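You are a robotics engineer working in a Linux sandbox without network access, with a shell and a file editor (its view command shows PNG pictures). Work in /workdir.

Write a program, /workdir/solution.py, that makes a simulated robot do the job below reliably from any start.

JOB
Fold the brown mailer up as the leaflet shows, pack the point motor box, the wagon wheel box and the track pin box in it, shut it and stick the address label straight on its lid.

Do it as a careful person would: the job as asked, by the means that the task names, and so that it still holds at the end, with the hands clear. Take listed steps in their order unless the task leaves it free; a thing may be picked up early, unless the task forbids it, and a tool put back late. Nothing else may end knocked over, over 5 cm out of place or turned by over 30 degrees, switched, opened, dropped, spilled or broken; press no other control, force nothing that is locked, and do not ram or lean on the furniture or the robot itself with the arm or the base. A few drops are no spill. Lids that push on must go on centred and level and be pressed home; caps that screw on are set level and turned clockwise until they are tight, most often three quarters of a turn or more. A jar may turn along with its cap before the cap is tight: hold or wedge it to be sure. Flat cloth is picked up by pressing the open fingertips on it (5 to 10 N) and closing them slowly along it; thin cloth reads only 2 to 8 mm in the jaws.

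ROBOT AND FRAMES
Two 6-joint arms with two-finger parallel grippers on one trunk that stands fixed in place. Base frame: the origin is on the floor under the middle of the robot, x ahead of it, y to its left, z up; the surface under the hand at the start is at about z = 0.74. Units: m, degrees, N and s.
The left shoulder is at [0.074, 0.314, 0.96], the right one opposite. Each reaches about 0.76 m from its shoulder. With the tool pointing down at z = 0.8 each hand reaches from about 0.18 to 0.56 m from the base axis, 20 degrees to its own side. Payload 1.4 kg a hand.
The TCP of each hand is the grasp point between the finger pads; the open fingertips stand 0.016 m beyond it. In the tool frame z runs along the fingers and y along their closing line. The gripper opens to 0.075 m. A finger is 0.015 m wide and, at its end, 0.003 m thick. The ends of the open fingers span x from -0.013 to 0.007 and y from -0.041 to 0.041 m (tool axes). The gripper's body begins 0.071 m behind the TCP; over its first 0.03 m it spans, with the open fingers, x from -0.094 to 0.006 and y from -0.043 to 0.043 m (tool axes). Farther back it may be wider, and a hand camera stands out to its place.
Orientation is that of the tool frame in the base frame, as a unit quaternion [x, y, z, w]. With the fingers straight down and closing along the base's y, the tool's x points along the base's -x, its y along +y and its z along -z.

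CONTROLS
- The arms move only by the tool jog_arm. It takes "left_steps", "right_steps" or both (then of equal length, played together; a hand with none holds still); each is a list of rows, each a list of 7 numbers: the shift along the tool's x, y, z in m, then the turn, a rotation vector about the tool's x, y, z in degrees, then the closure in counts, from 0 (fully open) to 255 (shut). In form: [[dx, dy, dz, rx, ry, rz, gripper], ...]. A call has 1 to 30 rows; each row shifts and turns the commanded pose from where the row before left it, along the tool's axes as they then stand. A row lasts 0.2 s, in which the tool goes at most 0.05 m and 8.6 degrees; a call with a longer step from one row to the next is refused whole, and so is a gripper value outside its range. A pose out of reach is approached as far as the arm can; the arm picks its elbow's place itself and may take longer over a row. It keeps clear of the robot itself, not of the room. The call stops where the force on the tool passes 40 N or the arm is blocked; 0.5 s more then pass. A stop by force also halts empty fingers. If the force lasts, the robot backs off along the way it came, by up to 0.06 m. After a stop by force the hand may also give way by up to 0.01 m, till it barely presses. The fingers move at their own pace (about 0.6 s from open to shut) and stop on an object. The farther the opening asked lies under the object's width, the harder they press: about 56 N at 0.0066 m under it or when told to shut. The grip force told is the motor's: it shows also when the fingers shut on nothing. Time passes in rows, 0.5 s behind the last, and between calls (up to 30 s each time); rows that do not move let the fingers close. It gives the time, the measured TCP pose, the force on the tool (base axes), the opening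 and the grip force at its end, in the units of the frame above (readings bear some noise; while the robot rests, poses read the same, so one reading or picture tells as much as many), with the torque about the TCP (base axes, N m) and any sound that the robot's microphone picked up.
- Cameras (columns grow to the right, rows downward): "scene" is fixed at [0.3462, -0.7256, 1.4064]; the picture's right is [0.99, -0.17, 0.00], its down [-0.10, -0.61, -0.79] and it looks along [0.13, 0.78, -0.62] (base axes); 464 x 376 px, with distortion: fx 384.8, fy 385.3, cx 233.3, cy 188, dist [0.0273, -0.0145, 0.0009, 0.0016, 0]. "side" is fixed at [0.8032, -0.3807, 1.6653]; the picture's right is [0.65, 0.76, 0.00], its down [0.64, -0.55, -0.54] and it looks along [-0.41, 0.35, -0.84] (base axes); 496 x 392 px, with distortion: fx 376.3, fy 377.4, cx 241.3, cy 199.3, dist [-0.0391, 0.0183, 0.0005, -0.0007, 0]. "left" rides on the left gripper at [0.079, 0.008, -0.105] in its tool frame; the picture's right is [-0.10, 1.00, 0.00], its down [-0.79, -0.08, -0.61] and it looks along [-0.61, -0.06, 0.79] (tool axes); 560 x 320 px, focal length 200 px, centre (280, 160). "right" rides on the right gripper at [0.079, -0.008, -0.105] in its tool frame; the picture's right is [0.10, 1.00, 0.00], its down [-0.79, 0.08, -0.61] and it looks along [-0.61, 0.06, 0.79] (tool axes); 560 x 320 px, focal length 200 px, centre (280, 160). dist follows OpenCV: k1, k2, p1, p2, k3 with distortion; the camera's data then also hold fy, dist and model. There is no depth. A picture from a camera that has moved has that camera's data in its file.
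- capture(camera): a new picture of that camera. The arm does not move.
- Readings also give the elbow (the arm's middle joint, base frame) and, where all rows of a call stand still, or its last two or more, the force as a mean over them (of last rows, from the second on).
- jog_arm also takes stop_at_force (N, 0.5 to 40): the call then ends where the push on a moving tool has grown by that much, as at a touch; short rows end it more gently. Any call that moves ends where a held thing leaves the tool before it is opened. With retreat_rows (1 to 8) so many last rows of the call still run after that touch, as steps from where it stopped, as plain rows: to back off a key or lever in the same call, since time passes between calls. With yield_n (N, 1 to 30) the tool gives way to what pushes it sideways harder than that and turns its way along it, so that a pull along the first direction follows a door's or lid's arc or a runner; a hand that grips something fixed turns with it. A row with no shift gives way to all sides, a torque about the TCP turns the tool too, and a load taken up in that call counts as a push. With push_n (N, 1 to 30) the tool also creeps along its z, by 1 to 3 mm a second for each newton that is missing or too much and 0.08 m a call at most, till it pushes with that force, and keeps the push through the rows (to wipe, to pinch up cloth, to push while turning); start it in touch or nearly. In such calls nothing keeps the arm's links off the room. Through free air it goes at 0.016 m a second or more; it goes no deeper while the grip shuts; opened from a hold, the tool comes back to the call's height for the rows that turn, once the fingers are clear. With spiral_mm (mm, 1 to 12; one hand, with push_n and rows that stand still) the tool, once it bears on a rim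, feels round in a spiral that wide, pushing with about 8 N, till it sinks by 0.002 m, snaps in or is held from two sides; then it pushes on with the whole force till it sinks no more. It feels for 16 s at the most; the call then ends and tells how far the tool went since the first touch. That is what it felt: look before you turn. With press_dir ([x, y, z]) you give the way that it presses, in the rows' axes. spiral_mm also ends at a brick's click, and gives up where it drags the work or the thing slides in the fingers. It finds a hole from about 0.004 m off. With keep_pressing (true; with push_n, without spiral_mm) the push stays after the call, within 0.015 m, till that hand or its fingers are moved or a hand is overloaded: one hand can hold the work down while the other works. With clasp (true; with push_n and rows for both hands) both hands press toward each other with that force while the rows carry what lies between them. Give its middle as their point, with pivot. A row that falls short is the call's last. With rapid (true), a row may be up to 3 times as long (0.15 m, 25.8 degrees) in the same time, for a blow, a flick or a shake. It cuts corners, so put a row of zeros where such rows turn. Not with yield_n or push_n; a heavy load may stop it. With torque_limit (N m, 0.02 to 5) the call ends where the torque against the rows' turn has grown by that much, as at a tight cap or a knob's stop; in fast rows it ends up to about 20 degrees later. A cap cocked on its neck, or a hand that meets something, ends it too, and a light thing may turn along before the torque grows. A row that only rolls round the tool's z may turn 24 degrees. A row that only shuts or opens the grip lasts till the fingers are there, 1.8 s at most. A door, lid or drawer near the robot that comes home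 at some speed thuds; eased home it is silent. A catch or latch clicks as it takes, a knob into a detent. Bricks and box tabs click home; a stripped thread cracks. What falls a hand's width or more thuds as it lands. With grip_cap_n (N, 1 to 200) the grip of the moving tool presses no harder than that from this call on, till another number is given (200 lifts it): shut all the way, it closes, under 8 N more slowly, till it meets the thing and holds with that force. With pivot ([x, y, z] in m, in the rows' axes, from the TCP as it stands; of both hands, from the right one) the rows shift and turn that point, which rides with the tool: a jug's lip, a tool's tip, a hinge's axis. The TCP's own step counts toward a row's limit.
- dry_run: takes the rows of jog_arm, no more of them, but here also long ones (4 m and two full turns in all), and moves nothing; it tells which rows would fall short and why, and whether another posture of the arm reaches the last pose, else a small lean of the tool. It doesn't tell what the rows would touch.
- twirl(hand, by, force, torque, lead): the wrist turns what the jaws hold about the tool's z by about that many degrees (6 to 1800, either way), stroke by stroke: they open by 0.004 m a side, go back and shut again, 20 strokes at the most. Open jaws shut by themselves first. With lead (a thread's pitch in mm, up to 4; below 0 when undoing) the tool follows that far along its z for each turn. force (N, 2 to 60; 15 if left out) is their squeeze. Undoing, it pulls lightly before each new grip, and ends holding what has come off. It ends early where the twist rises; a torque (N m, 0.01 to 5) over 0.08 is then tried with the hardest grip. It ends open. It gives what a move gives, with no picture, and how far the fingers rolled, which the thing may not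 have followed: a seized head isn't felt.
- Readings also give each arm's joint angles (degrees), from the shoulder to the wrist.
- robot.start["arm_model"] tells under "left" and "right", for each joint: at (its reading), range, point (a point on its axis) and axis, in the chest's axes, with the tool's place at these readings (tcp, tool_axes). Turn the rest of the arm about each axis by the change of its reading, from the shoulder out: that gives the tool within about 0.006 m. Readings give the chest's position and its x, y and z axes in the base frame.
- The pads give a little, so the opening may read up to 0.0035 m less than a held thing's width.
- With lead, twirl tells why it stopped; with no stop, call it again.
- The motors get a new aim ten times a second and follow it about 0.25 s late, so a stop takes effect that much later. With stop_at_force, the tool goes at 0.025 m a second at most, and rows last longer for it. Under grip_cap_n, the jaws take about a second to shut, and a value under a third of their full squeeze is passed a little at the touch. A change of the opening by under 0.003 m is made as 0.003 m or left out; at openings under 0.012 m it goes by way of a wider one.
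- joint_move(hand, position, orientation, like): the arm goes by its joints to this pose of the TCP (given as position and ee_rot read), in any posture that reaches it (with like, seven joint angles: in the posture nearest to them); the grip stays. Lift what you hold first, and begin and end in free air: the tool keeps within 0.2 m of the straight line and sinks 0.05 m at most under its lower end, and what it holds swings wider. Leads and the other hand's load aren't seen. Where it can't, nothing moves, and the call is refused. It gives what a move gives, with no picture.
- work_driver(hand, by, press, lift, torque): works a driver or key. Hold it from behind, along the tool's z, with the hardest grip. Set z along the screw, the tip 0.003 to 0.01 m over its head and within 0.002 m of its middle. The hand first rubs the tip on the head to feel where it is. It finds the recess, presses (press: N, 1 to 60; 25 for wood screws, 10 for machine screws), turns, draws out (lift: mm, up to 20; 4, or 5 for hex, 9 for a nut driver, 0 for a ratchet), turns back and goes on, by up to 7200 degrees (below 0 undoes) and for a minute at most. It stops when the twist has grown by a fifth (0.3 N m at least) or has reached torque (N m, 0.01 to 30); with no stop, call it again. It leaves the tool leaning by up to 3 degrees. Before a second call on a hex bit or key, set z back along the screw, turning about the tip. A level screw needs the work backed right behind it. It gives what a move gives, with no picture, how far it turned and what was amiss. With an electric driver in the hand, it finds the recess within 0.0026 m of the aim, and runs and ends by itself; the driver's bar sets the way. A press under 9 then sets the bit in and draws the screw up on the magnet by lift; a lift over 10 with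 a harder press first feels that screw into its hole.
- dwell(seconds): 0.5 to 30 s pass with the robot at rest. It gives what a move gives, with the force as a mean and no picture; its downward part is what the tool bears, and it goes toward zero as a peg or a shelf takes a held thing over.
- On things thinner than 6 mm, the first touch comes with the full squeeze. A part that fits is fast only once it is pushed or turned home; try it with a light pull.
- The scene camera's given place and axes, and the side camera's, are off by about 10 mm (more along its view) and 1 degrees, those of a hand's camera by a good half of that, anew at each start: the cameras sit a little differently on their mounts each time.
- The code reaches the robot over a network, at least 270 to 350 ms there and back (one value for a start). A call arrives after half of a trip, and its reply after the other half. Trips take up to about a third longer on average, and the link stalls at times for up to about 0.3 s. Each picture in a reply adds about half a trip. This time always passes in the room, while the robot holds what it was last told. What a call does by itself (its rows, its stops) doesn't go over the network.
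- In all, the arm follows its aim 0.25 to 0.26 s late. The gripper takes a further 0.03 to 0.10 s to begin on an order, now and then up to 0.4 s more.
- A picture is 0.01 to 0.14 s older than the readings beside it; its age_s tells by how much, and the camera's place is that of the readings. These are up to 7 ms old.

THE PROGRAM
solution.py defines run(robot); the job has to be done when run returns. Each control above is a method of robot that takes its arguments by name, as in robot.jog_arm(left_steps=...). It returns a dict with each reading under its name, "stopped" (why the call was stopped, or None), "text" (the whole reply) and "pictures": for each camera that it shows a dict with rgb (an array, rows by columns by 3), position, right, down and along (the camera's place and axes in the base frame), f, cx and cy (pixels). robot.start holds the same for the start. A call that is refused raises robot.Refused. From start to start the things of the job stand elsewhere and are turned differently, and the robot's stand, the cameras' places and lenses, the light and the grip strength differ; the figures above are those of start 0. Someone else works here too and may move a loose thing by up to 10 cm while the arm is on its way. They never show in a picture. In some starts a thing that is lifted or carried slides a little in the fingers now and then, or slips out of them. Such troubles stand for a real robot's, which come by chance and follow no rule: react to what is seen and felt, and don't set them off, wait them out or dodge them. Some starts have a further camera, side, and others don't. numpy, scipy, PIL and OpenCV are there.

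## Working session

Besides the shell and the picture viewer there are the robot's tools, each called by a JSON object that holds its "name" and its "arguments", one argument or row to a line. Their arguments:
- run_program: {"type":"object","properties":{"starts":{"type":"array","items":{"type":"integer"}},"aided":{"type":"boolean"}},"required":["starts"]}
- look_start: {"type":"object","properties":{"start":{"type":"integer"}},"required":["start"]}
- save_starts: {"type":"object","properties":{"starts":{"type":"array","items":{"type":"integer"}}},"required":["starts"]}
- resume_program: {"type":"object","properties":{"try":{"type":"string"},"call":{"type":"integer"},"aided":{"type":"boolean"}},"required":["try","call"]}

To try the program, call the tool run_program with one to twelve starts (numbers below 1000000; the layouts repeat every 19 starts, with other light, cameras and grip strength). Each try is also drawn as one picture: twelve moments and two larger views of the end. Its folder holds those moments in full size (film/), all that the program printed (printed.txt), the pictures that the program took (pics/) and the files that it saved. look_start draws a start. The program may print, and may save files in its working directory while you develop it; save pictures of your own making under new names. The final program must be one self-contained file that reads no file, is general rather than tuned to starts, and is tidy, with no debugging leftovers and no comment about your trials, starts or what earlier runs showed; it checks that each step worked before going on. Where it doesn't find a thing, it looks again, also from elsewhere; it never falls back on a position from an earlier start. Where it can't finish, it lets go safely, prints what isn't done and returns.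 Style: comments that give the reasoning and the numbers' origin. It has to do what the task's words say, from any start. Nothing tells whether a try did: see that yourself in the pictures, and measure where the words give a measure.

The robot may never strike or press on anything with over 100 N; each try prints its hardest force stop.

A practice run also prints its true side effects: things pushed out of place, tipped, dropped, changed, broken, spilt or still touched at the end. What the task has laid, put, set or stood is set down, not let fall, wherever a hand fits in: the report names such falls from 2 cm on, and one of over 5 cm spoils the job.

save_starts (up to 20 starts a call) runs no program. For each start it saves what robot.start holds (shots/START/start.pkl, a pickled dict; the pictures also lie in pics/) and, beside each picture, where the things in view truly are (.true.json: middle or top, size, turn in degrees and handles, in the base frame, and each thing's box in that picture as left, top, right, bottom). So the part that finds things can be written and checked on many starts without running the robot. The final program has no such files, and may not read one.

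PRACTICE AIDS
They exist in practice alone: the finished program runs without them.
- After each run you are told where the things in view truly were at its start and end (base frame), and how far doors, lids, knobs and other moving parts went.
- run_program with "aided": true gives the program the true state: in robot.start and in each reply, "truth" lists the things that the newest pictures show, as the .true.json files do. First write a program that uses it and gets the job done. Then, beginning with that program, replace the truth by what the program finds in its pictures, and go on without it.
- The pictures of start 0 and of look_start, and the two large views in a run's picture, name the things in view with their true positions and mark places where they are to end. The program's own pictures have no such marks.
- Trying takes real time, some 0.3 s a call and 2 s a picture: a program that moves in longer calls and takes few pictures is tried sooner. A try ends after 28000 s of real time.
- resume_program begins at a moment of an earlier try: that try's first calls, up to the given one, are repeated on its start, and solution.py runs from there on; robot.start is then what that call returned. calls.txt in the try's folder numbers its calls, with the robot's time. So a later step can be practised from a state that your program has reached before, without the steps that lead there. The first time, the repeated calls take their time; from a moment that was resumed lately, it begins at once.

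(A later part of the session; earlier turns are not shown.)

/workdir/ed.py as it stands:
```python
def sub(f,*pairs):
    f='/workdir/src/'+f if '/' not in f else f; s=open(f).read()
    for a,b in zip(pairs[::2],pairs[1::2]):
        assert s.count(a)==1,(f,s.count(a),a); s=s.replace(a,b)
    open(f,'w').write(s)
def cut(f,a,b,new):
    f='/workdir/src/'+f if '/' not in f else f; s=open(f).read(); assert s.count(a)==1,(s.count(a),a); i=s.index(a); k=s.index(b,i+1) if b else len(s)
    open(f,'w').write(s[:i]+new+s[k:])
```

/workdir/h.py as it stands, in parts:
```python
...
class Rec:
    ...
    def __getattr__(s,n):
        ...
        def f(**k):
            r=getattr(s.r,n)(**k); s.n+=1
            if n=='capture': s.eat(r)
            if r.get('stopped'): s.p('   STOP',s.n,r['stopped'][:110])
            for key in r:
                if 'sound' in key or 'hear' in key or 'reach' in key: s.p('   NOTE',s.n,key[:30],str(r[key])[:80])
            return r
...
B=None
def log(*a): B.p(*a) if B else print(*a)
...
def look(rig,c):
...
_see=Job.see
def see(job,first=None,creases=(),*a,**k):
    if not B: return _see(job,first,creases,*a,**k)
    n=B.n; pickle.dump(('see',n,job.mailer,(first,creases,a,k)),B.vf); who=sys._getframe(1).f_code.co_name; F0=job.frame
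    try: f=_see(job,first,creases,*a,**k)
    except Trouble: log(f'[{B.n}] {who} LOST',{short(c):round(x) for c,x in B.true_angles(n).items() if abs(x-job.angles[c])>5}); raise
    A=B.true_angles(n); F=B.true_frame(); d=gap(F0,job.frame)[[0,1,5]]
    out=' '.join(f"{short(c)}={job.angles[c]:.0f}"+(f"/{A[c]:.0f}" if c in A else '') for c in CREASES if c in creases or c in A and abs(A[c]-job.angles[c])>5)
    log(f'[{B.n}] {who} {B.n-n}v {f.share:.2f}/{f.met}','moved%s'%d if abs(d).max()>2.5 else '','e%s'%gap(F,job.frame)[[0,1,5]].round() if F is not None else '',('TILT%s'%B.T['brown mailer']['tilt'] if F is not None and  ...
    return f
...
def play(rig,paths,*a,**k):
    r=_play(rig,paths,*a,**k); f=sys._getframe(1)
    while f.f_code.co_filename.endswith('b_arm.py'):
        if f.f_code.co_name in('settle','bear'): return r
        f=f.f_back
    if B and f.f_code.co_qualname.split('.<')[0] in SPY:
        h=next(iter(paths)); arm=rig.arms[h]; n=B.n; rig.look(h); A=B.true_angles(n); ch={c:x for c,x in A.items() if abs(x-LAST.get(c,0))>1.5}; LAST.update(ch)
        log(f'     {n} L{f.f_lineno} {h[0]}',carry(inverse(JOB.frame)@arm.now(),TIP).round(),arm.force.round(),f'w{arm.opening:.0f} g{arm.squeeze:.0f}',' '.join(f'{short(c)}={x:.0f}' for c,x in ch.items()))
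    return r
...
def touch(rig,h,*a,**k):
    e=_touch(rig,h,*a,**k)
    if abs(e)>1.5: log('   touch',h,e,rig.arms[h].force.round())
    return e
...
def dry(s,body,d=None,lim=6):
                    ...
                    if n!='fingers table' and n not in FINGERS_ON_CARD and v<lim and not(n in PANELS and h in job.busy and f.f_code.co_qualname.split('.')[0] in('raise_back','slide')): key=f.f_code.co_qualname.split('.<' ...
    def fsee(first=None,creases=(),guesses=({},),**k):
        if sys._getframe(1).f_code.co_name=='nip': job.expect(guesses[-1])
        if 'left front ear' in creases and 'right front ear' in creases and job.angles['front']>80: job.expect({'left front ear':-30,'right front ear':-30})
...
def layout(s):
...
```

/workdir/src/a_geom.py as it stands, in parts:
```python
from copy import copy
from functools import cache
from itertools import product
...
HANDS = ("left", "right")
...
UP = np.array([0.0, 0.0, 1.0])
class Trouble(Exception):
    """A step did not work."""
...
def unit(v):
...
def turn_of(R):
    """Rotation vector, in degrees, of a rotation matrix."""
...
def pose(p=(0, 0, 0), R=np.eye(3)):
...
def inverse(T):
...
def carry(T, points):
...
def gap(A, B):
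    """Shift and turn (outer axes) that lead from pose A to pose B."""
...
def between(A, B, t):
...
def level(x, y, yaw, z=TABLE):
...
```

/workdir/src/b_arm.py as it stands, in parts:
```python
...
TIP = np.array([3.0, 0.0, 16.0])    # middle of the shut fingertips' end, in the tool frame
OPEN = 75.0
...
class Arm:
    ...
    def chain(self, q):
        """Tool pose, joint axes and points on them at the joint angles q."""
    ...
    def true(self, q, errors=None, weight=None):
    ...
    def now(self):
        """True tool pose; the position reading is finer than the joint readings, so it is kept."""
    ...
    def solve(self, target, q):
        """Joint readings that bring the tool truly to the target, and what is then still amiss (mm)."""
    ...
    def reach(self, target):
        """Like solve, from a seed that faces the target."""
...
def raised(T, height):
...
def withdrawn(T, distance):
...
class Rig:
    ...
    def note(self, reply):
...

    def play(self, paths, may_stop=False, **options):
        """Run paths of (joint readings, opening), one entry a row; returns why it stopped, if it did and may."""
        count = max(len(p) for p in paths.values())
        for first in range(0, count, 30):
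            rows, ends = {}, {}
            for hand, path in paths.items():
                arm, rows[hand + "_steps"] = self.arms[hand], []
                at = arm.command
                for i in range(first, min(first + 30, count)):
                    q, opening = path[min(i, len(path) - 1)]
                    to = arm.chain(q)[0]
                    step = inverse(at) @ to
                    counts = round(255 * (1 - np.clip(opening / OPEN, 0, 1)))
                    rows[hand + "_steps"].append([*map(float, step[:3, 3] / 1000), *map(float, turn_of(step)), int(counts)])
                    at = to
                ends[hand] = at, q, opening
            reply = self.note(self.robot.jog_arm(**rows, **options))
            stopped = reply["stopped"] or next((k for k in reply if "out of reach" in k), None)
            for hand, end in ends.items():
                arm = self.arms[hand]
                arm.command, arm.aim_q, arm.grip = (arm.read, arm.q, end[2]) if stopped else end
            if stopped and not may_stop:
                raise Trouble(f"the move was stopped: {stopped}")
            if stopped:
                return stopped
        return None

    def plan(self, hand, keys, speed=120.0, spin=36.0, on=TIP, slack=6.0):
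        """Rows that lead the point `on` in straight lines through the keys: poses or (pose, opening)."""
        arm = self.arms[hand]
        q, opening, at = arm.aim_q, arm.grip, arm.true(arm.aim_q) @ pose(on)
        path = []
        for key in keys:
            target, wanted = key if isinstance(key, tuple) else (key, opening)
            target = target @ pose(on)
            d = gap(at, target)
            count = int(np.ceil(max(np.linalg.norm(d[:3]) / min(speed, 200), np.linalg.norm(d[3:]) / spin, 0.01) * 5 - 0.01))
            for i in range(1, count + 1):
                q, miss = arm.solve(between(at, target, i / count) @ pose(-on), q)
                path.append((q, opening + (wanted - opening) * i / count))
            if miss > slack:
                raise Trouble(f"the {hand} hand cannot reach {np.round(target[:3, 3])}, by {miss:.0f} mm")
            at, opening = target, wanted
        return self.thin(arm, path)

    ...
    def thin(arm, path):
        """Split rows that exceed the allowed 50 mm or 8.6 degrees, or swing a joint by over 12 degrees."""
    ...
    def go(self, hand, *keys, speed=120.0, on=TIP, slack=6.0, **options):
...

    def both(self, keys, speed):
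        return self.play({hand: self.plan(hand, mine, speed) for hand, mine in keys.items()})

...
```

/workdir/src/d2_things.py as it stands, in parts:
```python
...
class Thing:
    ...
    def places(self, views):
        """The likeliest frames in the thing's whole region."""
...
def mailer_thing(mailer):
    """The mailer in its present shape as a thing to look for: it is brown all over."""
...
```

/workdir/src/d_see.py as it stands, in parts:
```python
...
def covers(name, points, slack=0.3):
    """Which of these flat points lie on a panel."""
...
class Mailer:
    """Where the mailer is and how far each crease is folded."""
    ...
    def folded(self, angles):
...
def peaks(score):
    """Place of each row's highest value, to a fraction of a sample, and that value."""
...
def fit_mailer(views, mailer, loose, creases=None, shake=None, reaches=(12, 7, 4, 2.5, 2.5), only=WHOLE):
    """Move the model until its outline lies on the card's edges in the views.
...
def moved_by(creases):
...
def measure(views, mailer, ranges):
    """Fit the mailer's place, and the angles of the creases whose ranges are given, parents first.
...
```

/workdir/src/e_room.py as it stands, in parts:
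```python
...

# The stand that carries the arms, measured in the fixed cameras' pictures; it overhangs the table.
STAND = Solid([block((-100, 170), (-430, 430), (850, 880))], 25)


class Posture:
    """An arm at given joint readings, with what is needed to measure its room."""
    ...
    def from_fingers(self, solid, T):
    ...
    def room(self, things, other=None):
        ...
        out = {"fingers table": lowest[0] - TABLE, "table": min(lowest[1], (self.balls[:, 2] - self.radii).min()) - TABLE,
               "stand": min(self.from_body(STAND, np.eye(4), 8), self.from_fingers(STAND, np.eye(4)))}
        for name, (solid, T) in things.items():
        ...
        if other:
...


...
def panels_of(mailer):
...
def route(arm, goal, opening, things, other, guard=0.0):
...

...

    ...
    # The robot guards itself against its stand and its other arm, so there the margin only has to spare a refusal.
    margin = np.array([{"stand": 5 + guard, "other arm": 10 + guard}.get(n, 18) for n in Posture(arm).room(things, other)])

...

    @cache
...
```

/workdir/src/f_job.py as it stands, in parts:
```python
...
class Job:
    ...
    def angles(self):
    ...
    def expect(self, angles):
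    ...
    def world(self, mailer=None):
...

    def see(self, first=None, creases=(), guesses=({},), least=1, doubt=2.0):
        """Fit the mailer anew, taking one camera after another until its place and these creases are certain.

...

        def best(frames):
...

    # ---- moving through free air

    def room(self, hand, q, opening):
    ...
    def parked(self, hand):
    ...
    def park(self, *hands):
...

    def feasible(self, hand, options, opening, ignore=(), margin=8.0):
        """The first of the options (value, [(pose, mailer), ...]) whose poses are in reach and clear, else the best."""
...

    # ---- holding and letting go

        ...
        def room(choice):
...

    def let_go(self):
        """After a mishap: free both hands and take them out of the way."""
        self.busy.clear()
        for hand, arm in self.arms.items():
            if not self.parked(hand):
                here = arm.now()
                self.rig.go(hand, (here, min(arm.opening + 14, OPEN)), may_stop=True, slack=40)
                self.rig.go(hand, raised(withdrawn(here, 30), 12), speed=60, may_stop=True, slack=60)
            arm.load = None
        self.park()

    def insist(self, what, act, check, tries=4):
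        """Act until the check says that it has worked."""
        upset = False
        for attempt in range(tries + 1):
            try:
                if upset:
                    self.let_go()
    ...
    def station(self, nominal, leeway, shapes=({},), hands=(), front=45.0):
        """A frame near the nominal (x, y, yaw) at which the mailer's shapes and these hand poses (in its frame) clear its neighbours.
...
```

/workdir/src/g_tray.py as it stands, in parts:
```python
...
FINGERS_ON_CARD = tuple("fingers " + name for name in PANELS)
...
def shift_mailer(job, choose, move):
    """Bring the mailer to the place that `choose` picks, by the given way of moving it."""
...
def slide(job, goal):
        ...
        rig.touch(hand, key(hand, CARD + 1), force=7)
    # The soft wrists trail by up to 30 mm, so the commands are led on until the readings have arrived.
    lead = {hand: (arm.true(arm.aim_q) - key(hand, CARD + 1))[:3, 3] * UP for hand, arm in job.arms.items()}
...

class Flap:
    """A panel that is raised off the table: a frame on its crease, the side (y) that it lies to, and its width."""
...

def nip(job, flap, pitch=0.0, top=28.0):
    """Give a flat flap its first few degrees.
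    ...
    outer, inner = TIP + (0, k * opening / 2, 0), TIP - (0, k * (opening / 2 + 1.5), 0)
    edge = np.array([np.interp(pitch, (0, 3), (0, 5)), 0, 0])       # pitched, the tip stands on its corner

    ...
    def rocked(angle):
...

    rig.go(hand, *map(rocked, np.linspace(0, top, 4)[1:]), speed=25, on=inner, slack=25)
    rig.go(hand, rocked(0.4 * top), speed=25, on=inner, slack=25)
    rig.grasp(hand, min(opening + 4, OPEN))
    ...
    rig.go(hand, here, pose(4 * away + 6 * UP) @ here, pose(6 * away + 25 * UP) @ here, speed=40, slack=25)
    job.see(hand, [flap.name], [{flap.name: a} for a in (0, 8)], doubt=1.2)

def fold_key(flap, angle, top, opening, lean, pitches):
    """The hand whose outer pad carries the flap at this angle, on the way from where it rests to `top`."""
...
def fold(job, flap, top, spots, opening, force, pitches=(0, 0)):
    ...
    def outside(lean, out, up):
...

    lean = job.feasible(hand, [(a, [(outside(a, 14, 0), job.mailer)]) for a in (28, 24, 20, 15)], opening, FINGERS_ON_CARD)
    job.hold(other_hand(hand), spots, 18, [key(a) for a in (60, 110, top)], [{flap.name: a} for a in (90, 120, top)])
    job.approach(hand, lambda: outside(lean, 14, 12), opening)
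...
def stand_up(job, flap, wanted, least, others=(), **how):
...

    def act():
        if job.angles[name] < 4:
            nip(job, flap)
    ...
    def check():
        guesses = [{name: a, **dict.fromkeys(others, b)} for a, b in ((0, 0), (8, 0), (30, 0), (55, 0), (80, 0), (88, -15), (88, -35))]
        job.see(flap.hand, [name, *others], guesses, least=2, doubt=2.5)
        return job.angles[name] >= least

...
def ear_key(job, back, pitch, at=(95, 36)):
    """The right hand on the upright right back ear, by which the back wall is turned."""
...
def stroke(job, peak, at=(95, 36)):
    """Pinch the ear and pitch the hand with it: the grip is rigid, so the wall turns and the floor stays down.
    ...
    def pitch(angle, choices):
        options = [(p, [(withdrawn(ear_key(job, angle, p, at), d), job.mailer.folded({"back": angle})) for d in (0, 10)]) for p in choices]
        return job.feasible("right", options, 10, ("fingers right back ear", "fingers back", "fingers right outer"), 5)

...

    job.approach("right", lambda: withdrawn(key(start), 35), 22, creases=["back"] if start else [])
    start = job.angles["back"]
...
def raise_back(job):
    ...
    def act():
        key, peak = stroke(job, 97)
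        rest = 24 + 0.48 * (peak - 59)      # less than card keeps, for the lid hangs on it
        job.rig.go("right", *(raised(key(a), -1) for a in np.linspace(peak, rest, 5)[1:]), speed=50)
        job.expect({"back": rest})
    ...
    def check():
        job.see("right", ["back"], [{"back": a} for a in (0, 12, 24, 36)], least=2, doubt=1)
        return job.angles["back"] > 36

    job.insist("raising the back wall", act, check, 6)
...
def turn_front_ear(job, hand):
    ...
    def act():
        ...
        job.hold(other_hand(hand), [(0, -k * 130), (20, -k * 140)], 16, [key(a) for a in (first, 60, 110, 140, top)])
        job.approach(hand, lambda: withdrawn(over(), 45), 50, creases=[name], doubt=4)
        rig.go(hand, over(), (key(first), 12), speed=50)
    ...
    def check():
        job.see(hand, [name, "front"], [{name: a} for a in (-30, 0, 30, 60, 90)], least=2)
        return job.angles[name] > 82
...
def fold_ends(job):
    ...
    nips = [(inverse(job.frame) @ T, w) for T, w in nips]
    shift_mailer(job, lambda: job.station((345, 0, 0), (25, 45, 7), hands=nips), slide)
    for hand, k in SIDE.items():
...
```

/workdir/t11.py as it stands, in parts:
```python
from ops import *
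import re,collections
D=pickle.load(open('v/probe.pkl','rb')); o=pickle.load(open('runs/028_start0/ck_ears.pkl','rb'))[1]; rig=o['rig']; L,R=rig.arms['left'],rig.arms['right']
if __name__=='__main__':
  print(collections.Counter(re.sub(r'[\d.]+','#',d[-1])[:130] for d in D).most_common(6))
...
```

```bash
cd /workdir && awk '/^def side_lift/,0' ops.py
```

```text
def side_lift(s,h,X=-15,l=32,w=30,pitch=18,top=90):
    rig=s.rig; k=SIDE[h]; F=s.F; ON=np.array([3,k*w/2,16.])
    P=lambda y,z:F@fork((X,k*y,z),-k*l,0,0,ON)
    E=lambda a,t,d:F@fork(chain_at(h,a,t,71,X,0),-k*l,0,0,ON-(0,0,d))
    G=lambda a,t,p=pitch:F@fork(chain_at(h,a,t,71-20,X),-k*(90-a-t),p,0)
    s.travel(h,P(256,14),w); rig.settle(h); rig.go(h,P(252,1.5),P(238.5,1.5),on=ON,speed=50)
    rig.go(h,E(0,16,9),E(3,26,11),E(6,38,15),G(10,80-l,0),speed=50); s.st('under',h,ON); rig.grasp(h,0); s.st('pinch',h)
    keys=[G(*x) for x in ((20,42,5),(40,30,12),(60,24),(75,20),(top,16))]
    rig.go(h,*keys,speed=70,slack=15); s.st('raised',h,cams=(h,'side'))
    rig.go(h,G(75,18),G(60,20),G(48,22),speed=80); rig.grasp(h,25); rig.go(h,G(48,22)@pose((0,0,-35))); s.expect(**{h+' outer':47,h+' top':10,h+' inner':10}); s.st('free',h)
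Ops.side_lift=side_lift
def roll_key(s,h,a,t,l,X=-15,pitch=20,r=55,w=None):
    k=SIDE[h]; A=chain_at(h,a,t,r,X,-1 if t>60 else -3)
    w=min(75,(95.5-k*A[1])/cosd(l)) if w is None else w
    return s.F@fork(A,-k*l,pitch,0,(3,-k*w/2,16)),w
Ops.roll_key=roll_key
def side_roll(s,h,pitch=25,X=-13):
    rig=s.rig; K=lambda a,t,l,r=52,w=None:s.roll_key(h,a,t,l,r=r,w=w,pitch=pitch,X=X)
    s.A.update({h+' outer':40,h+' top':7,h+' inner':14}); T,w=K(27,14,48,30,45); s.travel(h,pose(s.F[:3,1]*SIDE[h]*25)@T,w); rig.go(h,T); s.st('start',h,cams=('side',))
    rig.go(h,K(45,20,50,26,60),K(65,22,50,26,75),K(85,25,50,30,75),K(90,30,50,45,75),K(90,35,48,58,75),speed=60); s.st('35',h)
    rig.go(h,K(90,55,38,62,75),K(90,75,26,64,75),K(90,95,16,65),K(90,115,12,66),speed=60); s.st('115',h)
    rig.go(h,K(90,135,8,66),K(90,150,4,66),speed=50); s.st('150',h)
    rig.go(h,K(90,165,0,64),speed=30); s.st('165',h); rig.go(h,K(90,173,0,61),speed=30); s.st('173',h); rig.go(h,K(90,180,0,59),speed=30); s.st('180',h)
    s.expect(**{h+' outer':90,h+' top':90,h+' inner':90})
Ops.side_roll=side_roll
def twist_key(s,h,a,aw=None,hgt=47,r=37):
    k=SIDE[h]; n=h+' front ear'; U=s.F@unfold({'front':aw or s.A['front'],n:a})[n]; R=np.array([(0,-k,0),(0,0,-k),(1,0,0)],float).T
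    return pose((0,0,1.2))@U@pose(np.array((-56.5-hgt,k*(90+r),1.5))-R@TIP,R)
def twist(s,h,top=162,a0=12):
    rig=s.rig; aw=s.A['front']; K=lambda a:twist_key(s,h,a,aw)
    T=K(a0).copy(); T[:3,3]=twist_key(s,h,s.A.get(h+' front ear',0),aw,r=34)[:3,3]
    s.travel(h,T@pose((0,0,-45)),50); rig.settle(h); rig.go(h,T,(K(a0),12),speed=50); rig.grasp(h,0); s.st('grip',h)
    rig.go(h,*[K(a) for a in np.linspace(a0,90,7)[1:]]); s.st('ear90',h)
    rig.go(h,*[K(a) for a in np.linspace(90,top,7)[1:]]); rig.note(s.b.dwell(seconds=1)); s.st('top',h,keep=(h,))
    rig.go(h,*[K(a) for a in np.linspace(top,90,7)[1:]]); rig.grasp(h,16); rig.go(h,K(90)@pose((0,0,-45))); s.expect(**{h+' front ear':90}); s.st('off',h,keep=(h,))
Ops.twist=twist
def drag(s,h,goal,y=20):
    rig=s.rig; k=SIDE[h]; U=unfold({'front':s.A['front']})['front']; R=np.array([(0,k,0),(0,0,k),(1,0,0)],float).T
    K=lambda F:pose((0,0,1.2))@F@U@pose(np.array((-56.5-48,k*y,1.5))-R@TIP,R)
    s.travel(h,K(s.F)@pose((0,0,-45)),30); rig.settle(h); rig.go(h,K(s.F)); rig.grasp(h,0); s.st('grip',h)
    rig.go(h,K(goal),speed=70); rig.settle(h); rig.grasp(h,20); s.F=goal; rig.go(h,K(goal)@pose((0,0,-45))); s.st('dragged',h); s.sync()
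Ops.drag=drag

def wall_key(s,h,F=None,z=40,X=-13,pitch=25):
    return (s.F if F is None else F)@fork((X,SIDE[h]*89.9,z),0,pitch,0)
Ops.wall_key=wall_key
TRAY={'front':89.5,'back':90,**{f'{h} {n}':90 for h in HANDS for n in ('front ear','back ear','outer','top','inner')}}
def inplane(U,point,d,cam):
    z=unit(np.array(d,float)); x=np.array(cam,float); x=unit(x-z*(x@z)); R=np.array([x,np.cross(z,x),z]).T
    return pose((0,0,1.2))@U@pose(np.array(point,float)-R@TIP,R)
def wing_key(s,h,phi,a,g=32,u=62,v=38):
    k=SIDE[h]; U=s.F@unfold({'back':90,'lid':phi,h+' wing':a})[h+' wing']
    return inplane(U,(129.7+u,k*(82+v),1.5),(-cosd(g),-k*sind(g),0),(-sind(g),k*cosd(g),0))
def tuck_key(s,h,phi,t,beta,cam=1,v=42,y=58):
    k=SIDE[h]; U=s.F@unfold({'back':90,'lid':phi,'tuck':t})['tuck']
    return inplane(U,(239.7+v,k*y,1.5),(-cosd(beta),-k*sind(beta),0),cam*np.array((sind(beta),-k*cosd(beta),0)))
Ops.wing_key=wing_key; Ops.tuck_key=tuck_key
CORNER=np.array([8,0,16.])
def pack(s,name,size,c,yaw,y,push=None,pitch=34,zg=2.5,zd=-1.5,base=3):
    rig=s.rig; h='left'; L,Wd,H=size; off=(pitch-34)*1.5-1
    G=fork((off,0,zg),0,pitch,0,CORNER); B=level(c[0],c[1],yaw,746)
    s.travel(h,pose((0,0,50))@B@G,min(75,Wd+22)); rig.settle(h); rig.go(h,B@G); rig.settle(h); rig.grasp(h,Wd-6); s.st('grip',h)
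    rig.arms[h].load=(Solid([block((-L/2,L/2),(-Wd/2,Wd/2),(0,H))]),inverse(G)); rig.go(h,pose((0,0,60))@B@G); P=lambda z:s.F@level(6,y,0,base+1.2+z)@G
    s.travel(h,P(95-base)); rig.arms[h].load=None; s.st('over',h); s.sync(); rig.go(h,P(88-base)); rig.settle(h); rig.go(h,P(10)); rig.settle(h); rig.go(h,P(zd),speed=30); s.st('down',h); rig.grasp(h,Wd+4)
    Q=lambda y,z:s.F@fork((5,y,7+z),0,34,0,CORNER)
    if push: rig.go(h,P(24),(P(24),0),Q(push[0],24),Q(push[0],0)); rig.go(h,(Q(push[1],0),push[2]),speed=30); rig.settle(h); s.st('pushed',h); rig.go(h,(Q(push[1]+4*(push[2]==0),0),0),Q(push[1]+4*(push[2]==0),85))
    else: rig.grasp(h,Wd+12); rig.go(h,P(88-base))
    s.st('packed',h)
    if not s.dry: s.b.p('    ',name,carry(inverse(s.F),np.array(s.b.T[name]['centre'])*1000),s.b.T[name]['yaw'])
Ops.pack=pack
def wings(s,top=44,pre=62,**kw):
    rig=s.rig; kw={'g':33,'u':62,'v':43,**kw}; K=lambda h,phi,a:s.wing_key(h,phi,a,**kw)
    for h in HANDS:
        s.travel(h,K(h,0,0)@pose((0,0,-45)),30); rig.settle(h); rig.go(h,K(h,0,0))
    rig.play({h:[(rig.arms[h].aim_q,0)] for h in HANDS}); s.st('gripped','left')
    def run(way):
        P={h:[] for h in HANDS}
        for h in HANDS:
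            q=rig.arms[h].aim_q
            for x in way: q=rig.arms[h].solve(K(h,*x),q)[0]; P[h].append((q,0))
        rig.play(P); s.expect(lid=way[-1][0],left_wing=way[-1][1],right_wing=way[-1][1])
    run([(p,0) for p in np.linspace(0,pre,13)[1:]]); s.st('pre','left',cams=HANDS)
    run([(p,0) for p in np.linspace(pre,10,11)[1:]]); s.st('pre','left',cams=HANDS)
    run([(10,a) for a in np.linspace(0,90.5,20)[1:]]); s.st('wings','left',cams=HANDS)
    run([(p,90.5) for p in np.linspace(10,28,6)[1:]]); s.st('lid28','left',cams=HANDS)
    run([(p,np.interp(p,(28,top),(90.5,90))) for p in np.linspace(28,top,7)[1:]]); s.st('lid46','left',cams=HANDS+('side',),keep=('side',))
    rig.play({h:[(rig.arms[h].aim_q,24)] for h in HANDS}); s.st('open','left',cams=HANDS)
    s.both(*[[K(h,top,90)@pose((0,0,-45))] for h in HANDS],speed=80); s.expect(lid=31,left_wing=87,right_wing=87); s.st('free','left',cams=HANDS+('side',),keep=('side',))
Ops.wings=wings
def move(s,h,goal):
    rig=s.rig; s.travel(h,s.wall_key(h,z=100,pitch=30),24); rig.settle(h); rig.go(h,s.wall_key(h,pitch=30)); rig.grasp(h,0); s.F=goal
    rig.go(h,s.wall_key(h,pitch=30),speed=60); rig.settle(h); rig.grasp(h,22); rig.go(h,s.wall_key(h,z=100,pitch=30)); s.st('moved',h); s.sync()
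Ops.move=move
def tuck_bend(s,h='left',t1=98,beta=90):
    rig=s.rig; K=lambda phi,t:s.tuck_key(h,phi,t,beta,1,v=44,y=62); phi=s.A['lid']; t0=s.A['tuck']; a=rig.arms[h]; k=SIDE[h]
    g=other_hand(h); U=s.F@unfold({'back':90,'lid':phi+1})['lid']; R=s.F[:3,:3]@turn((k*30,0,0))@turn((0,0,90*k))@np.diag([-1.,1,-1])
    S=lambda z:pose(carry(U,(129.7+30,-k*35,z))+UP*1.2-R@(8,2*k,16),R)
    s.travel(g,S(-20),0); rig.settle(g); rig.go(g,S(0),speed=40); rig.settle(g); s.st('stop',g)
    T=K(phi,t0+14); T[:3,3]=K(phi,t0)[:3,3]
    q=a.solve(T@pose((0,0,-40)),[10*k,50,110,-50,90-80*k,110*k])[0]
    way=route(a,q,40,s.world(),Posture(rig.arms[other_hand(h)])); rig.play({h:rig.thin(a,[(p,40) for p in way])}); rig.settle(h)
    rig.go(h,T,(K(phi+2,t0+14),10),speed=60,slack=20); rig.grasp(h,0); s.st('grip',h,keep=(h,))
    def leg(way):
        rig.go(h,*[K(*x) for x in way],speed=70,slack=20); s.expect(lid=way[-1][0],tuck=way[-1][1])
    leg([(41,27),(41,40),(41,55),(41,70)]); s.st('70',h,cams=(h,'side')); leg([(41,84),(41,t1)]); s.st('bent',h,cams=(h,'side'),keep=(h,'side'))
    leg([(41,84),(41,70),(41,54)]); rig.grasp(h,25); rig.go(h,K(41,54)@pose((0,0,-40)),slack=20); rig.go(g,S(-25)); s.expect(lid=39); s.park(g); s.st('free',h,cams=(h,'side'))
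def vee_key(s,h,phi,t,v=48,d=36,y=20,lean=None,w=None,keep='A',tilt=25):
    U=unfold({'back':90,'lid':phi,'tuck':t}); k=SIDE[h]
    A=carry(U['tuck'],(239.7+v,y,0))+UP*1.2; B=carry(U['lid'],(239.7-d,y,0))+UP*1.2; n=U['lid'][:3,2]
    lean=max(0,np.degrees(np.arctan2(*(B-A)[[2,0]]))) if lean is None else lean
    w=np.clip((B-A)@n/(n@(cosd(lean),0,sind(lean))),0 if t>70 else 58,75) if w is None else w
    R=turn((0,-lean,0))@turn((-k*tilt,0,0))@turn((0,0,-90*k))@np.diag([-1.,1,-1])
    return s.F@pose(A-R@(8,-k*w/2,16) if keep=='A' else B-R@(8,k*w/2,16),R),w
Ops.vee_key=vee_key; Ops.tuck_bend=tuck_bend
def shut(s,h='left'):
    rig=s.rig; K=lambda *a,**k:s.vee_key(h,*a,**k); p0=s.A['lid']; g=other_hand(h); k=SIDE[h]; a=rig.arms[h]; F0=s.F
    R=F0[:3,:3]@turn((0,10,0))@turn((k*52,0,0))@turn((0,0,90*k))@np.diag([-1.,1,-1]); ON=np.array([8,0,16.])
    S=lambda x,z=64:pose(carry(F0,(58+2.5+x,-k*22,z))-R@ON,R)
    s.travel(g,S(10,90),0); rig.settle(g); rig.go(g,S(10),S(0),speed=50); rig.settle(g); s.st('stop',g,ON)
    def leg(way,tag,f,keep=()):
        keys=[(s.W(h,K(*x)[0],(f*n/len(way)*.3+f*.7,0,-1.5)),K(*x)[1]) for n,x in enumerate(way,1)]
        P={h:rig.plan(h,keys,50),g:rig.plan(g,[s.W(g,S(0),(-.6*f,0,0))],20)}; s.expect(lid=way[-1][0],tuck=way[-1][1]); rig.play(P)
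        for _ in range(2):
            x=carry(inverse(F0)@rig.arms[g].now(),ON)[0]-60.5; s.F=F0@pose((x,0,0)); miss=(K(*way[-1])[0]@pose(TIP)-a.now()@pose(TIP))[:3,3]
            s.b.p('    x',x,miss)
            if np.linalg.norm(miss)<1.5: break
            rig.go(h,pose(miss)@a.true(a.aim_q),speed=30)
        s.st(tag,h,cams=(h,'side'),keep=keep)
    s.travel(h,*K(p0,s.A['tuck']-15)); rig.settle(h)
    leg([(41,52),(42,66),(43,80)],'80',1.5,keep=(h,)); leg([(44,95),(45,108)],'108',2); leg([(46,120)],'120',2,keep=(h,)); leg([(52,119),(56,118),(60,116)],'in',2,keep=(h,'side'))
    rig.play({h:rig.plan(h,[K(61,115,lean=28,w=58,keep='B'),K(63,115,lean=12,w=75,keep='B')],50),g:rig.plan(g,[S(10)],20)}); s.expect(tuck=105); rig.go(g,S(15)@pose((0,0,-70)),slack=30); s.park(g); s.st("off",h)
    rig.go(h,*[K(p,90,lean=np.interp(p,(63,90),(12,0)),w=75,keep='B') for p in (70,77,84,90)],speed=50); s.expect(lid=90,tuck=90); s.st('shut',h,cams=(h,'side'),keep=(h,))
    rig.go(h,K(93,90,lean=0,w=75,keep='B'),speed=30); s.st('pressed',h)
    rig.go(h,pose((0,0,50))@K(90,90,lean=0,w=75,keep='B')[0],speed=50); s.st('free',h,cams=(h,'side'),keep=(h,'side'))
Ops.shut=shut
def label_key(L,x,dive,cam,y=0,z=0,skew=0,on=TIP):
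    R=turn((0,dive,0))@turn((0,0,skew))@np.array([(0,cam,0),(0,0,cam),(1,0,0)],float).T
    return L@pose(np.array((x,y,z))-R@on,R)
FEEDER=Solid([block((-14,102),(-60,60),(-75,0))])
```

```bash
cd /workdir && cat dr.py lay2.py; cat > t33.py <<'E'
from h import *
job=layout(10); 
for x in (310,345,380,410):
  for y in (-45,0,45):
    job.mailer=Mailer(level(x,y,0),{'left back ear':90,'right back ear':90}); out=[]
    for at in ((95,36),(110,28),(80,40)):
        def ok(angle,p):
            arm=job.arms['right']; w=99
            for d in (0,10):
                T=withdrawn(ear_key(job,angle,p,at),d); q,miss=arm.reach(T); r=Posture(arm,q,10).room(panels_of(job.mailer.folded({'back':angle})))
                r={n:v for n,v in r.items() if not n.startswith(('fingers table',"fingers right back ear", "fingers back", "fingers right outer"))}; r['reach']=5.5-miss
                n=min(r,key=r.get)
                if r[n]<5: return n
        for angle in (0,24,37,93):
            ps=np.arange(-40,70,3); res=[ok(angle,p) for p in ps]; g=[i for i,r in enumerate(res) if r is None]
            out.append(f'{angle}:[{ps[g[0]]},{ps[g[-1]]}]' + (res[g[0]-1][:7] if angle<90 else res[min(g[-1]+1,len(ps)-1)] or '')[:7] if g else f'{angle}:none')
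        out.append('|')
    if y==0 or x==345: print(x,y,*out)
E
OPENBLAS_NUM_THREADS=1 python3 t33.py
```

```text
from h import *
import multiprocessing as mp
def f(s):
    def body(job):
        for n in sys.argv[1].split(','): yield from getattr(lib,n)(job)
    dry(s,body)
if __name__=='__main__': mp.Pool(2).map(f,[int(x) for x in sys.argv[2:]] or range(19),1)
from h import *
def truth(s):
    T={}
    for f in glob.glob(f'/workdir/shots/{s}/pics/*.true.json'):
        for t in json.load(open(f))['things']: T[t['name']]=t
    return T
def make(s):
    st=pickle.load(open(f'/workdir/shots/{s}/start.pkl','rb')); job=Job(type('R',(),{'start':st,'capture':staticmethod(lambda camera:st)})); T=truth(s)
    job.mailer=Mailer(tframe(T)); job.edge=min(carry(P,SLABS[n].points)[:,0].min() for n,P in zip(PANELS,job.mailer.panels))+20
    for b in job.boxes: b.frame=raised(tframe(T,b.name,0),8)
    job.board.frame=raised(job.boxes[1].frame,-16); job.label.frame=tframe(T,'address label',90)
    p=f'/workdir/shots/{s}/leaf.pkl'
    if not os.path.exists(p): job.leaflet.find([job.rig.look(c) for c in st['pictures']]); pickle.dump(job.leaflet.frame,open(p,'wb'))
    job.leaflet.frame=pickle.load(open(p,'rb'))
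    for h,a in job.arms.items(): a.q=a.aim_q=a.reach(job.rest(h))[0]; a.command=a.read=a.chain(a.q)[0]
    return job
310 0 0:[-19,56]reach 24:[-22,62]reach 37:[-13,62]lid 93:[44,53]stand | 0:[-16,53]reach 24:[-19,62]reach 37:[-7,65]right w 93:[47,59]stand | 0:[-22,59]reach 24:[-25,62]reach 37:[-13,62]fingers 93:[41,50]right f |
345 -45 0:[-16,56]reach 24:[-19,62]reach 37:[-13,62]right w 93:[44,56]front | 0:[-13,53]reach 24:[-16,62]reach 37:[-7,65]right w 93:[47,62]front | 0:[-19,59]reach 24:[-22,62]reach 37:[-13,62]fingers 93:[41,50]right f |
345 0 0:[-13,56]reach 24:[-16,62]reach 37:[-13,62]right w 93:[44,56]front | 0:[-10,53]reach 24:[-10,62]reach 37:[-7,65]right w 93:[47,62]front | 0:[-16,59]reach 24:[-19,62]reach 37:[-13,62]fingers 93:[41,50]right f |
345 45 0:[-7,56]reach 24:[-10,62]reach 37:[-13,62]right w 93:[44,56]front | 0:[-4,53]reach 24:[-7,62]reach 37:[-7,65]right w 93:[47,62]front | 0:[-10,59]reach 24:[-13,62]reach 37:[-13,62]fingers 93:[41,50]right f |
380 0 0:[-4,56]reach 24:[-7,62]reach 37:[-10,62]reach 93:[44,56]front | 0:[-1,53]reach 24:[-4,62]reach 37:[-7,65]reach 93:[47,62]front | 0:[-7,59]reach 24:[-10,62]reach 37:[-13,62]reach 93:[41,50]right f |
410 0 0:[2,56]reach 24:[-1,62]reach 37:[-4,62]reach 93:[44,56]front | 0:[5,53]reach 24:[2,62]reach 37:[2,65]reach 93:[47,62]front | 0:[-1,59]reach 24:[-4,62]reach 37:[-7,62]reach 93:[41,50]right f |
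```

```bash
cd /workdir && cat > e1.py <<'E'
from ed import *
sub('a_geom.py',"from copy import copy\n","import re\nfrom copy import copy\n")
cut('b_arm.py',"    def play(self, paths","    def plan(self",'''    def play(self, paths, may_stop=False, **options):
        """Run paths of (joint readings, opening), one entry a row; returns why it stopped, if it did and may."""
        count = max(map(len, paths.values()))
        paths = {hand: path + path[-1:] * (count - len(path)) for hand, path in paths.items()}
        holding = any(arm.grip < arm.opening - 1 and arm.opening > 1 for arm in map(self.arms.get, paths))
        rows = {}
        for hand, path in paths.items():
            arm = self.arms[hand]
            poses = [arm.command] + [arm.chain(q)[0] for q, _ in path[:30]]
            steps = [inverse(a) @ b for a, b in zip(poses, poses[1:])]
            rows[hand + "_steps"] = [[*map(float, step[:3, 3] / 1000), *map(float, turn_of(step)),
                                      int(round(255 * (1 - np.clip(opening / OPEN, 0, 1))))] for step, (_, opening) in zip(steps, path)]
        reply = self.note(self.robot.jog_arm(**rows, **options))
        stopped, done = reply["stopped"] or next((k for k in reply if "out of reach" in k), None), min(count, 30)
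        for hand, path in paths.items():
            arm = self.arms[hand]
            arm.aim_q, arm.grip = path[done - 1]
            arm.command, arm.aim_q = (arm.read, arm.q) if stopped else (arm.chain(arm.aim_q)[0], arm.aim_q)
        if stopped and "left the tool" in stopped and not holding:
            # Card that has brushed both pads counts as held, so this stop is a false alarm.
            done, stopped = int(re.search(r"row (\\d+)", stopped)[1]) - 1, None
            paths = {hand: self.thin(self.arms[hand], path[done:done + 1]) + path[done + 1:] for hand, path in paths.items()}
            done = 0
        if stopped and not may_stop:
            raise Trouble(f"the move was stopped: {stopped}")
        if stopped or done == count:
            return stopped
        return self.play({hand: path[done:] for hand, path in paths.items()}, may_stop, **options)

''')
cut('f_job.py',"    def see(self","    # ---- moving through",'''    def see(self, first=None, ranges=None, least=1, doubt=2.0):
        """Fit the mailer anew, taking one camera after another until its place and the angles with these ranges are certain.

        What a hand's camera shows of that arm's error becomes its trim, so that hand and mailer
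        agree where they are about to meet.
        """
        ranges, cameras = ranges or {}, self.cameras(first)
        views = [self.rig.look(camera) for camera in cameras[:least - 1]]
        for camera in cameras[least - 1:]:
            views.append(self.rig.look(camera))
            fit = measure(views, self.mailer, ranges)
            if fit.met > 70 and fit.share > 0.6 and all(fit.doubt[c] < doubt and fit.leads[c] > 10 for c in ranges):
                break
        else:
            if fit.share < 0.6:     # it has been pushed, or someone has moved it
                moved = max((fit_mailer(views, Mailer(frame, self.angles), (12, 12, 0, 0, 0, 5), only=~moved_by(ranges))
                             for frame in mailer_thing(self.mailer).places(views)), key=lambda f: f.score, default=fit)
                fit = max(fit, measure(views, Mailer(moved.frame, self.angles), ranges), key=lambda f: f.score)
            if fit.share < 0.4 or fit.met < 60:
                raise Trouble("the mailer is not to be seen in the shape expected")
        for view, found in zip(views, fit.cameras):
            if view.hand and view.hand not in self.busy:
                self.arms[view.hand].trim = found @ inverse(view.pose) @ self.arms[view.hand].trim
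        self.mailer = Mailer(fit.frame, {**self.angles, **{c: fit.angles[c] for c in ranges}})
        return fit

''')
cut('f_job.py',"    def feasible(self","    # ---- holding",'''    def feasible(self, hand, options, opening, ignore=(), margin=8.0, spare=12.0):
        """The first of the options (value, [(pose, mailer), ...]) whose poses are clear and in reach with some to spare, else the best."""
        arm, rated = self.arms[hand], []
        for value, keys in options:
            worst, q = margin, arm.reach(keys[0][0])[0]
            for target, mailer in keys:
                q, miss = arm.solve(target, q)
                farther = arm.solve(pose(spare * unit((target[:3, 3] - arm.points[0]) * (1, 1, 0))) @ target, q)[1]
                room = Posture(arm, q, opening).room(self.world(mailer))
                worst = min(worst, margin - miss - farther / 3 + 0.5, *(v for n, v in room.items() if not n.startswith(("fingers table", *ignore))))
            if worst >= margin:
                return value
            rated.append((worst, value))
        return max(rated, key=lambda r: r[0])[1]

''')
sub('e_room.py','''# The stand that carries the arms, measured in the fixed cameras' pictures; it overhangs the table.
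''','''# The stand that carries the arms, measured in the fixed cameras' pictures; it overhangs the table.
# The robot refuses poses that come within about 12 mm of it.
''','self.from_fingers(STAND, np.eye(4)))}','self.from_fingers(STAND, np.eye(4))) - 12}','{"stand": 5 + guard','{"stand": guard')
cut('f_job.py',"    def let_go(self","    def insist(",'''    def let_go(self):
        """After a mishap: free both hands and take them out of the way."""
        self.busy.clear()
        for hand, arm in self.arms.items():
            arm.load = None
            if not self.parked(hand):
                self.rig.go(hand, (arm.now(), min(arm.opening + 14, OPEN)), may_stop=True, slack=40)
                here = arm.now()

                def room(way):
                    return sum(min(self.room(hand, arm.solve(pose(t * way) @ here, arm.q)[0], arm.grip).values()) for t in (0.3, 0.6, 1))

                ways = [45 * unit(a * UP - b * here[:3, 2] + (c, 0, 0)) for a, b, c in ((0.3, 1, 0), (1, 1, 0), (1, 0, 0), (1, 0, 0.7))]
                self.rig.go(hand, pose(max(ways, key=room)) @ here, speed=60, may_stop=True, slack=60)
        self.park()

''')
cut('g_tray.py',"    # The soft wrists trail by up","class Flap",'''    # The soft wrists trail by up to 30 mm and dig in or ease off as they do, so it goes in short,
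    # watched steps, and each step puts the pressure right.
    for _ in range(16):
        miss = gap(job.frame, goal)
        size = max(np.linalg.norm(miss[:2]) / 22, abs(miss[5]) / 6)
        tips = {hand: carry(arm.now(), TIP) for hand, arm in job.arms.items()}
        if size < 0.16 or not all(covers(h + " outer", carry(inverse(job.frame), [tips[h]])[:, :2], -4)[0] for h in HANDS):
            break
        step = between(job.frame, goal, min(1, 1 / size)) @ inverse(job.frame)
        rig.both({hand: [pose(carry(step, tips[hand]) - tips[hand] + np.clip(arm.force[2] / 3 - 3, -2.5, 5) * UP) @ arm.true(arm.aim_q)]
                  for hand, arm in job.arms.items()}, 50, slack=20)
        job.mailer = Mailer(between(job.frame, step @ job.frame, 0.7), job.angles)
        job.see()
    rig.both({hand: [arm.now(), raised(arm.now(), 25)] for hand, arm in job.arms.items()}, 100, slack=20)
    job.busy.clear()


''')
sub('b_arm.py','''    def both(self, keys, speed):
        return self.play({hand: self.plan(hand, mine, speed) for hand, mine in keys.items()})''','''    def both(self, keys, speed, slack=6.0):
        return self.play({hand: self.plan(hand, mine, speed, slack=slack) for hand, mine in keys.items()})''')
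sub('g_tray.py',
"def nip(job, flap, pitch=0.0, top=28.0):","def nip(job, flap, pitches=(0, 7, 14), top=28.0):",
'''    edge = np.array([np.interp(pitch''','''    pitch = job.feasible(hand, [(p, [(flap.key(r, 2, a, p, outer), job.mailer) for a in (6, -top)]) for p in pitches],
                         int(opening), FINGERS_ON_CARD, spare=25)
    edge = np.array([np.interp(pitch''',
"    job.see(hand, [flap.name], [{flap.name: a} for a in (0, 8)], doubt=1.2)","    job.see(hand, {flap.name: (-1, 20)}, least=2, doubt=1.2)",
"speed=25, on=inner, slack=25)\n    rig.go(hand, rocked(0.4 * top), speed=25, on=inner, slack=25)","speed=25, on=inner, slack=25, may_stop=True)\n    rig.go(hand, rocked(0.4 * top), speed=25, on=inner, slack=25, may_stop=True)",
'''    lean = job.feasible(hand, [(a, [(outside(a, 14, 0), job.mailer)]) for a in (28, 24, 20, 15)], opening, FINGERS_ON_CARD)
''','''    pitches = job.feasible(hand, [(p, [(fold_key(flap, top, top, opening, 28, p), job.mailer.folded({flap.name: top}))])
                                  for p in np.add.outer((0, 8, 16), pitches)], opening, FINGERS_ON_CARD)
    lean = job.feasible(hand, [(a, [(outside(a, 14, 0), job.mailer)]) for a in (28, 24, 20, 15)], opening, FINGERS_ON_CARD)
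''',
'''        guesses = [{name: a, **dict.fromkeys(others, b)} for a, b in ((0, 0), (8, 0), (30, 0), (55, 0), (80, 0), (88, -15), (88, -35))]
        job.see(flap.hand, [name, *others], guesses, least=2, doubt=2.5)
''','''        job.see(flap.hand, {name: (0, 106), **dict.fromkeys(others, (-50, 6))}, least=4 if others else 2, doubt=2.5)
''',
'''10, ("fingers right back ear", "fingers back", "fingers right outer"), 5)''','''10, ("fingers right back ear", "fingers back", "fingers right outer"), 5, 0)''',
'''22, creases=["back"] if start else [])''','''22, ranges={"back": (start - 6, start + 6)} if start else {})''',
'''        key, peak = stroke(job, 97)
''','''        key, peak = stroke(job, 97)
        peaks.append(peak)
''','''    def act():
        key, peak = stroke''','''    peaks = [0]

    def act():
        key, peak = stroke''',
'''        job.see("right", ["back"], [{"back": a} for a in (0, 12, 24, 36)], least=2, doubt=1)
        return job.angles["back"] > 36
''','''        job.see("right", {"back": (0, 48)}, least=2, doubt=1)
        return job.angles["back"] > (33 if peaks[-1] > 94 else 38)
''',
"50, creases=[name], doubt=4)","50, ranges={name: (job.angles[name] - 20, job.angles[name] + 20)}, doubt=4)",
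'''job.see(hand, [name, "front"], [{name: a} for a in (-30, 0, 30, 60, 90)], least=2)''','''job.see(hand, {"front": (76, 100), name: (-50, 110)}, least=2)''',
"job.station((345, 0, 0), (25, 45, 7), hands=nips)","job.station((345, 0, 0), (18, 40, 7), hands=nips)")
sub('./h.py',"def see(job,first=None,creases=(),*a,**k):","def see(job,first=None,ranges=None,*a,**k):\n    creases=ranges or {}",
"def fsee(first=None,creases=(),guesses=({},),**k):","def fsee(first=None,ranges=None,**k):\n        creases=ranges or {}",
"job.expect(guesses[-1])","job.expect({c:8 for c in creases})",
"    log(f'[{B.n}] {who} {B.n-n}v","    if who in('approach','slide') and not creases and not out and abs(d).max()<(5 if who=='approach' else 12) and f.share>.65 and B.T['brown mailer']['tilt']<2: return f\n    log(f'[{B.n}] {who} {B.n-n}v",
"if abs(e)>1.5: log","if abs(e)>5: log",
"if 'sound' in key or 'hear' in key or 'reach' in key: s.p('   NOTE',s.n,key[:30],str(r[key])[:80])","if 'sound' in key or 'hear' in key or 'reach' in key: s.p('   NOTE',s.n,key[:30],str(r[key])[:80]); open('notes.txt','a').write(r['text']+'\\n')",
"        if sys._getframe(1).f_code.co_name=='nip'","        if sys._getframe(1).f_code.co_name=='slide': L=sys._getframe(1).f_locals; job.mailer=Mailer(L['step']@L['F0'] if 0 else between(job.frame,L['step']@job.frame,.3),job.angles)\n        if sys._getframe(1).f_code.co_name=='nip'")
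E
python3 e1.py; export OPENBLAS_NUM_THREADS=1; time python3 dr.py fold_ends 2>&1 | cut -c1-250
```

```text
0 ears(345,0,0) back(430,-0,0) front(430,-0,0) twisted(430,-0,0) | 
1 ears(345,-0,0) back(427,22,0) front(427,22,0) twisted(427,22,0) | 
2 ears(345,-0,0) back(430,-22,0) front(430,-22,0) twisted(430,-22,0) | 
3 ears(363,-0,-0) back(451,-0,-0) front(451,-0,-0) twisted(451,-0,-0) | 
4 ears(345,-0,-0) back(433,-0,-0) front(433,-0,-0) twisted(433,-0,-0) | 
5 ears(345,-10,-0) back(430,-34,3) front(430,-34,3) twisted(430,-34,3) | 
6 ears(309,-50,-0) back(430,-11,-0) front(430,-11,-0) twisted(430,-11,-0) | raise_back:r:stand=-4 stroke:r:stand=-4
7 ears(345,20,0) back(430,56,0) front(430,56,0) twisted(430,56,0) | 
8 ears(368,-0,-0) back(456,-0,-0) front(456,-0,-0) twisted(456,-0,-0) | 
9 ears(345,0,0) back(424,-67,5) front(424,-67,5) twisted(424,-67,5) | 
10 ears(345,-1,-0) back(430,0,-0) front(430,0,-0) twisted(430,0,-0) | 
11 ears(327,-0,0) back(430,0,0) front(430,0,0) twisted(430,0,0) | 
12 ears(347,-1,-0) back(430,0,-0) front(430,0,-0) twisted(430,0,-0) | 
13 ears(354,0,0) back(448,-0,0) front(448,-0,0) twisted(448,-0,0) | 
14 ears(327,0,2) back(430,-56,-2) front(430,-56,-2) twisted(430,-56,-2) | 
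15 ears(332,-10,2) back(430,-0,0) front(430,-0,0) twisted(430,-0,0) | 
16 ears(322,20,0) back(430,0,0) front(430,0,0) twisted(430,0,0) | 
17 ears(356,-22,1) back(445,-101,2) front(445,-101,2) twisted(445,-101,2) | 
18 ears(340,-10,0) back(430,11,0) front(430,11,0) twisted(430,11,0) | dry:r:right back ear=6 Job.lift:r:right back ear=6
real	1m35.874s
user	3m0.813s
sys	0m0.156s
```

```bash
cd /workdir && cat > e1.py <<'E'
from ed import *
sub('g_tray.py','''        key, peak = stroke(job, 97)
''','''        if job.angles["back"] > 20 and job.frame[0, 3] < 325:      # the raised lid now clears the leaflet
            shift_mailer(job, lambda: job.station((345, 0, 0), (10, 50, 7)), slide)
        key, peak = stroke(job, 97)
''')
E
python3 e1.py; export OPENBLAS_NUM_THREADS=1; python3 dr.py fold_ends 6 16 2>&1 | cut -c1-250
```

```text
16 ears(322,20,0) back(430,-0,0) front(430,-0,0) twisted(430,-0,0) | 
6 ears(309,-50,-0) back(430,-11,-0) front(430,-11,-0) twisted(430,-11,-0) | dry:l:left back ear=6 Job.lift:l:left back ear=6
```

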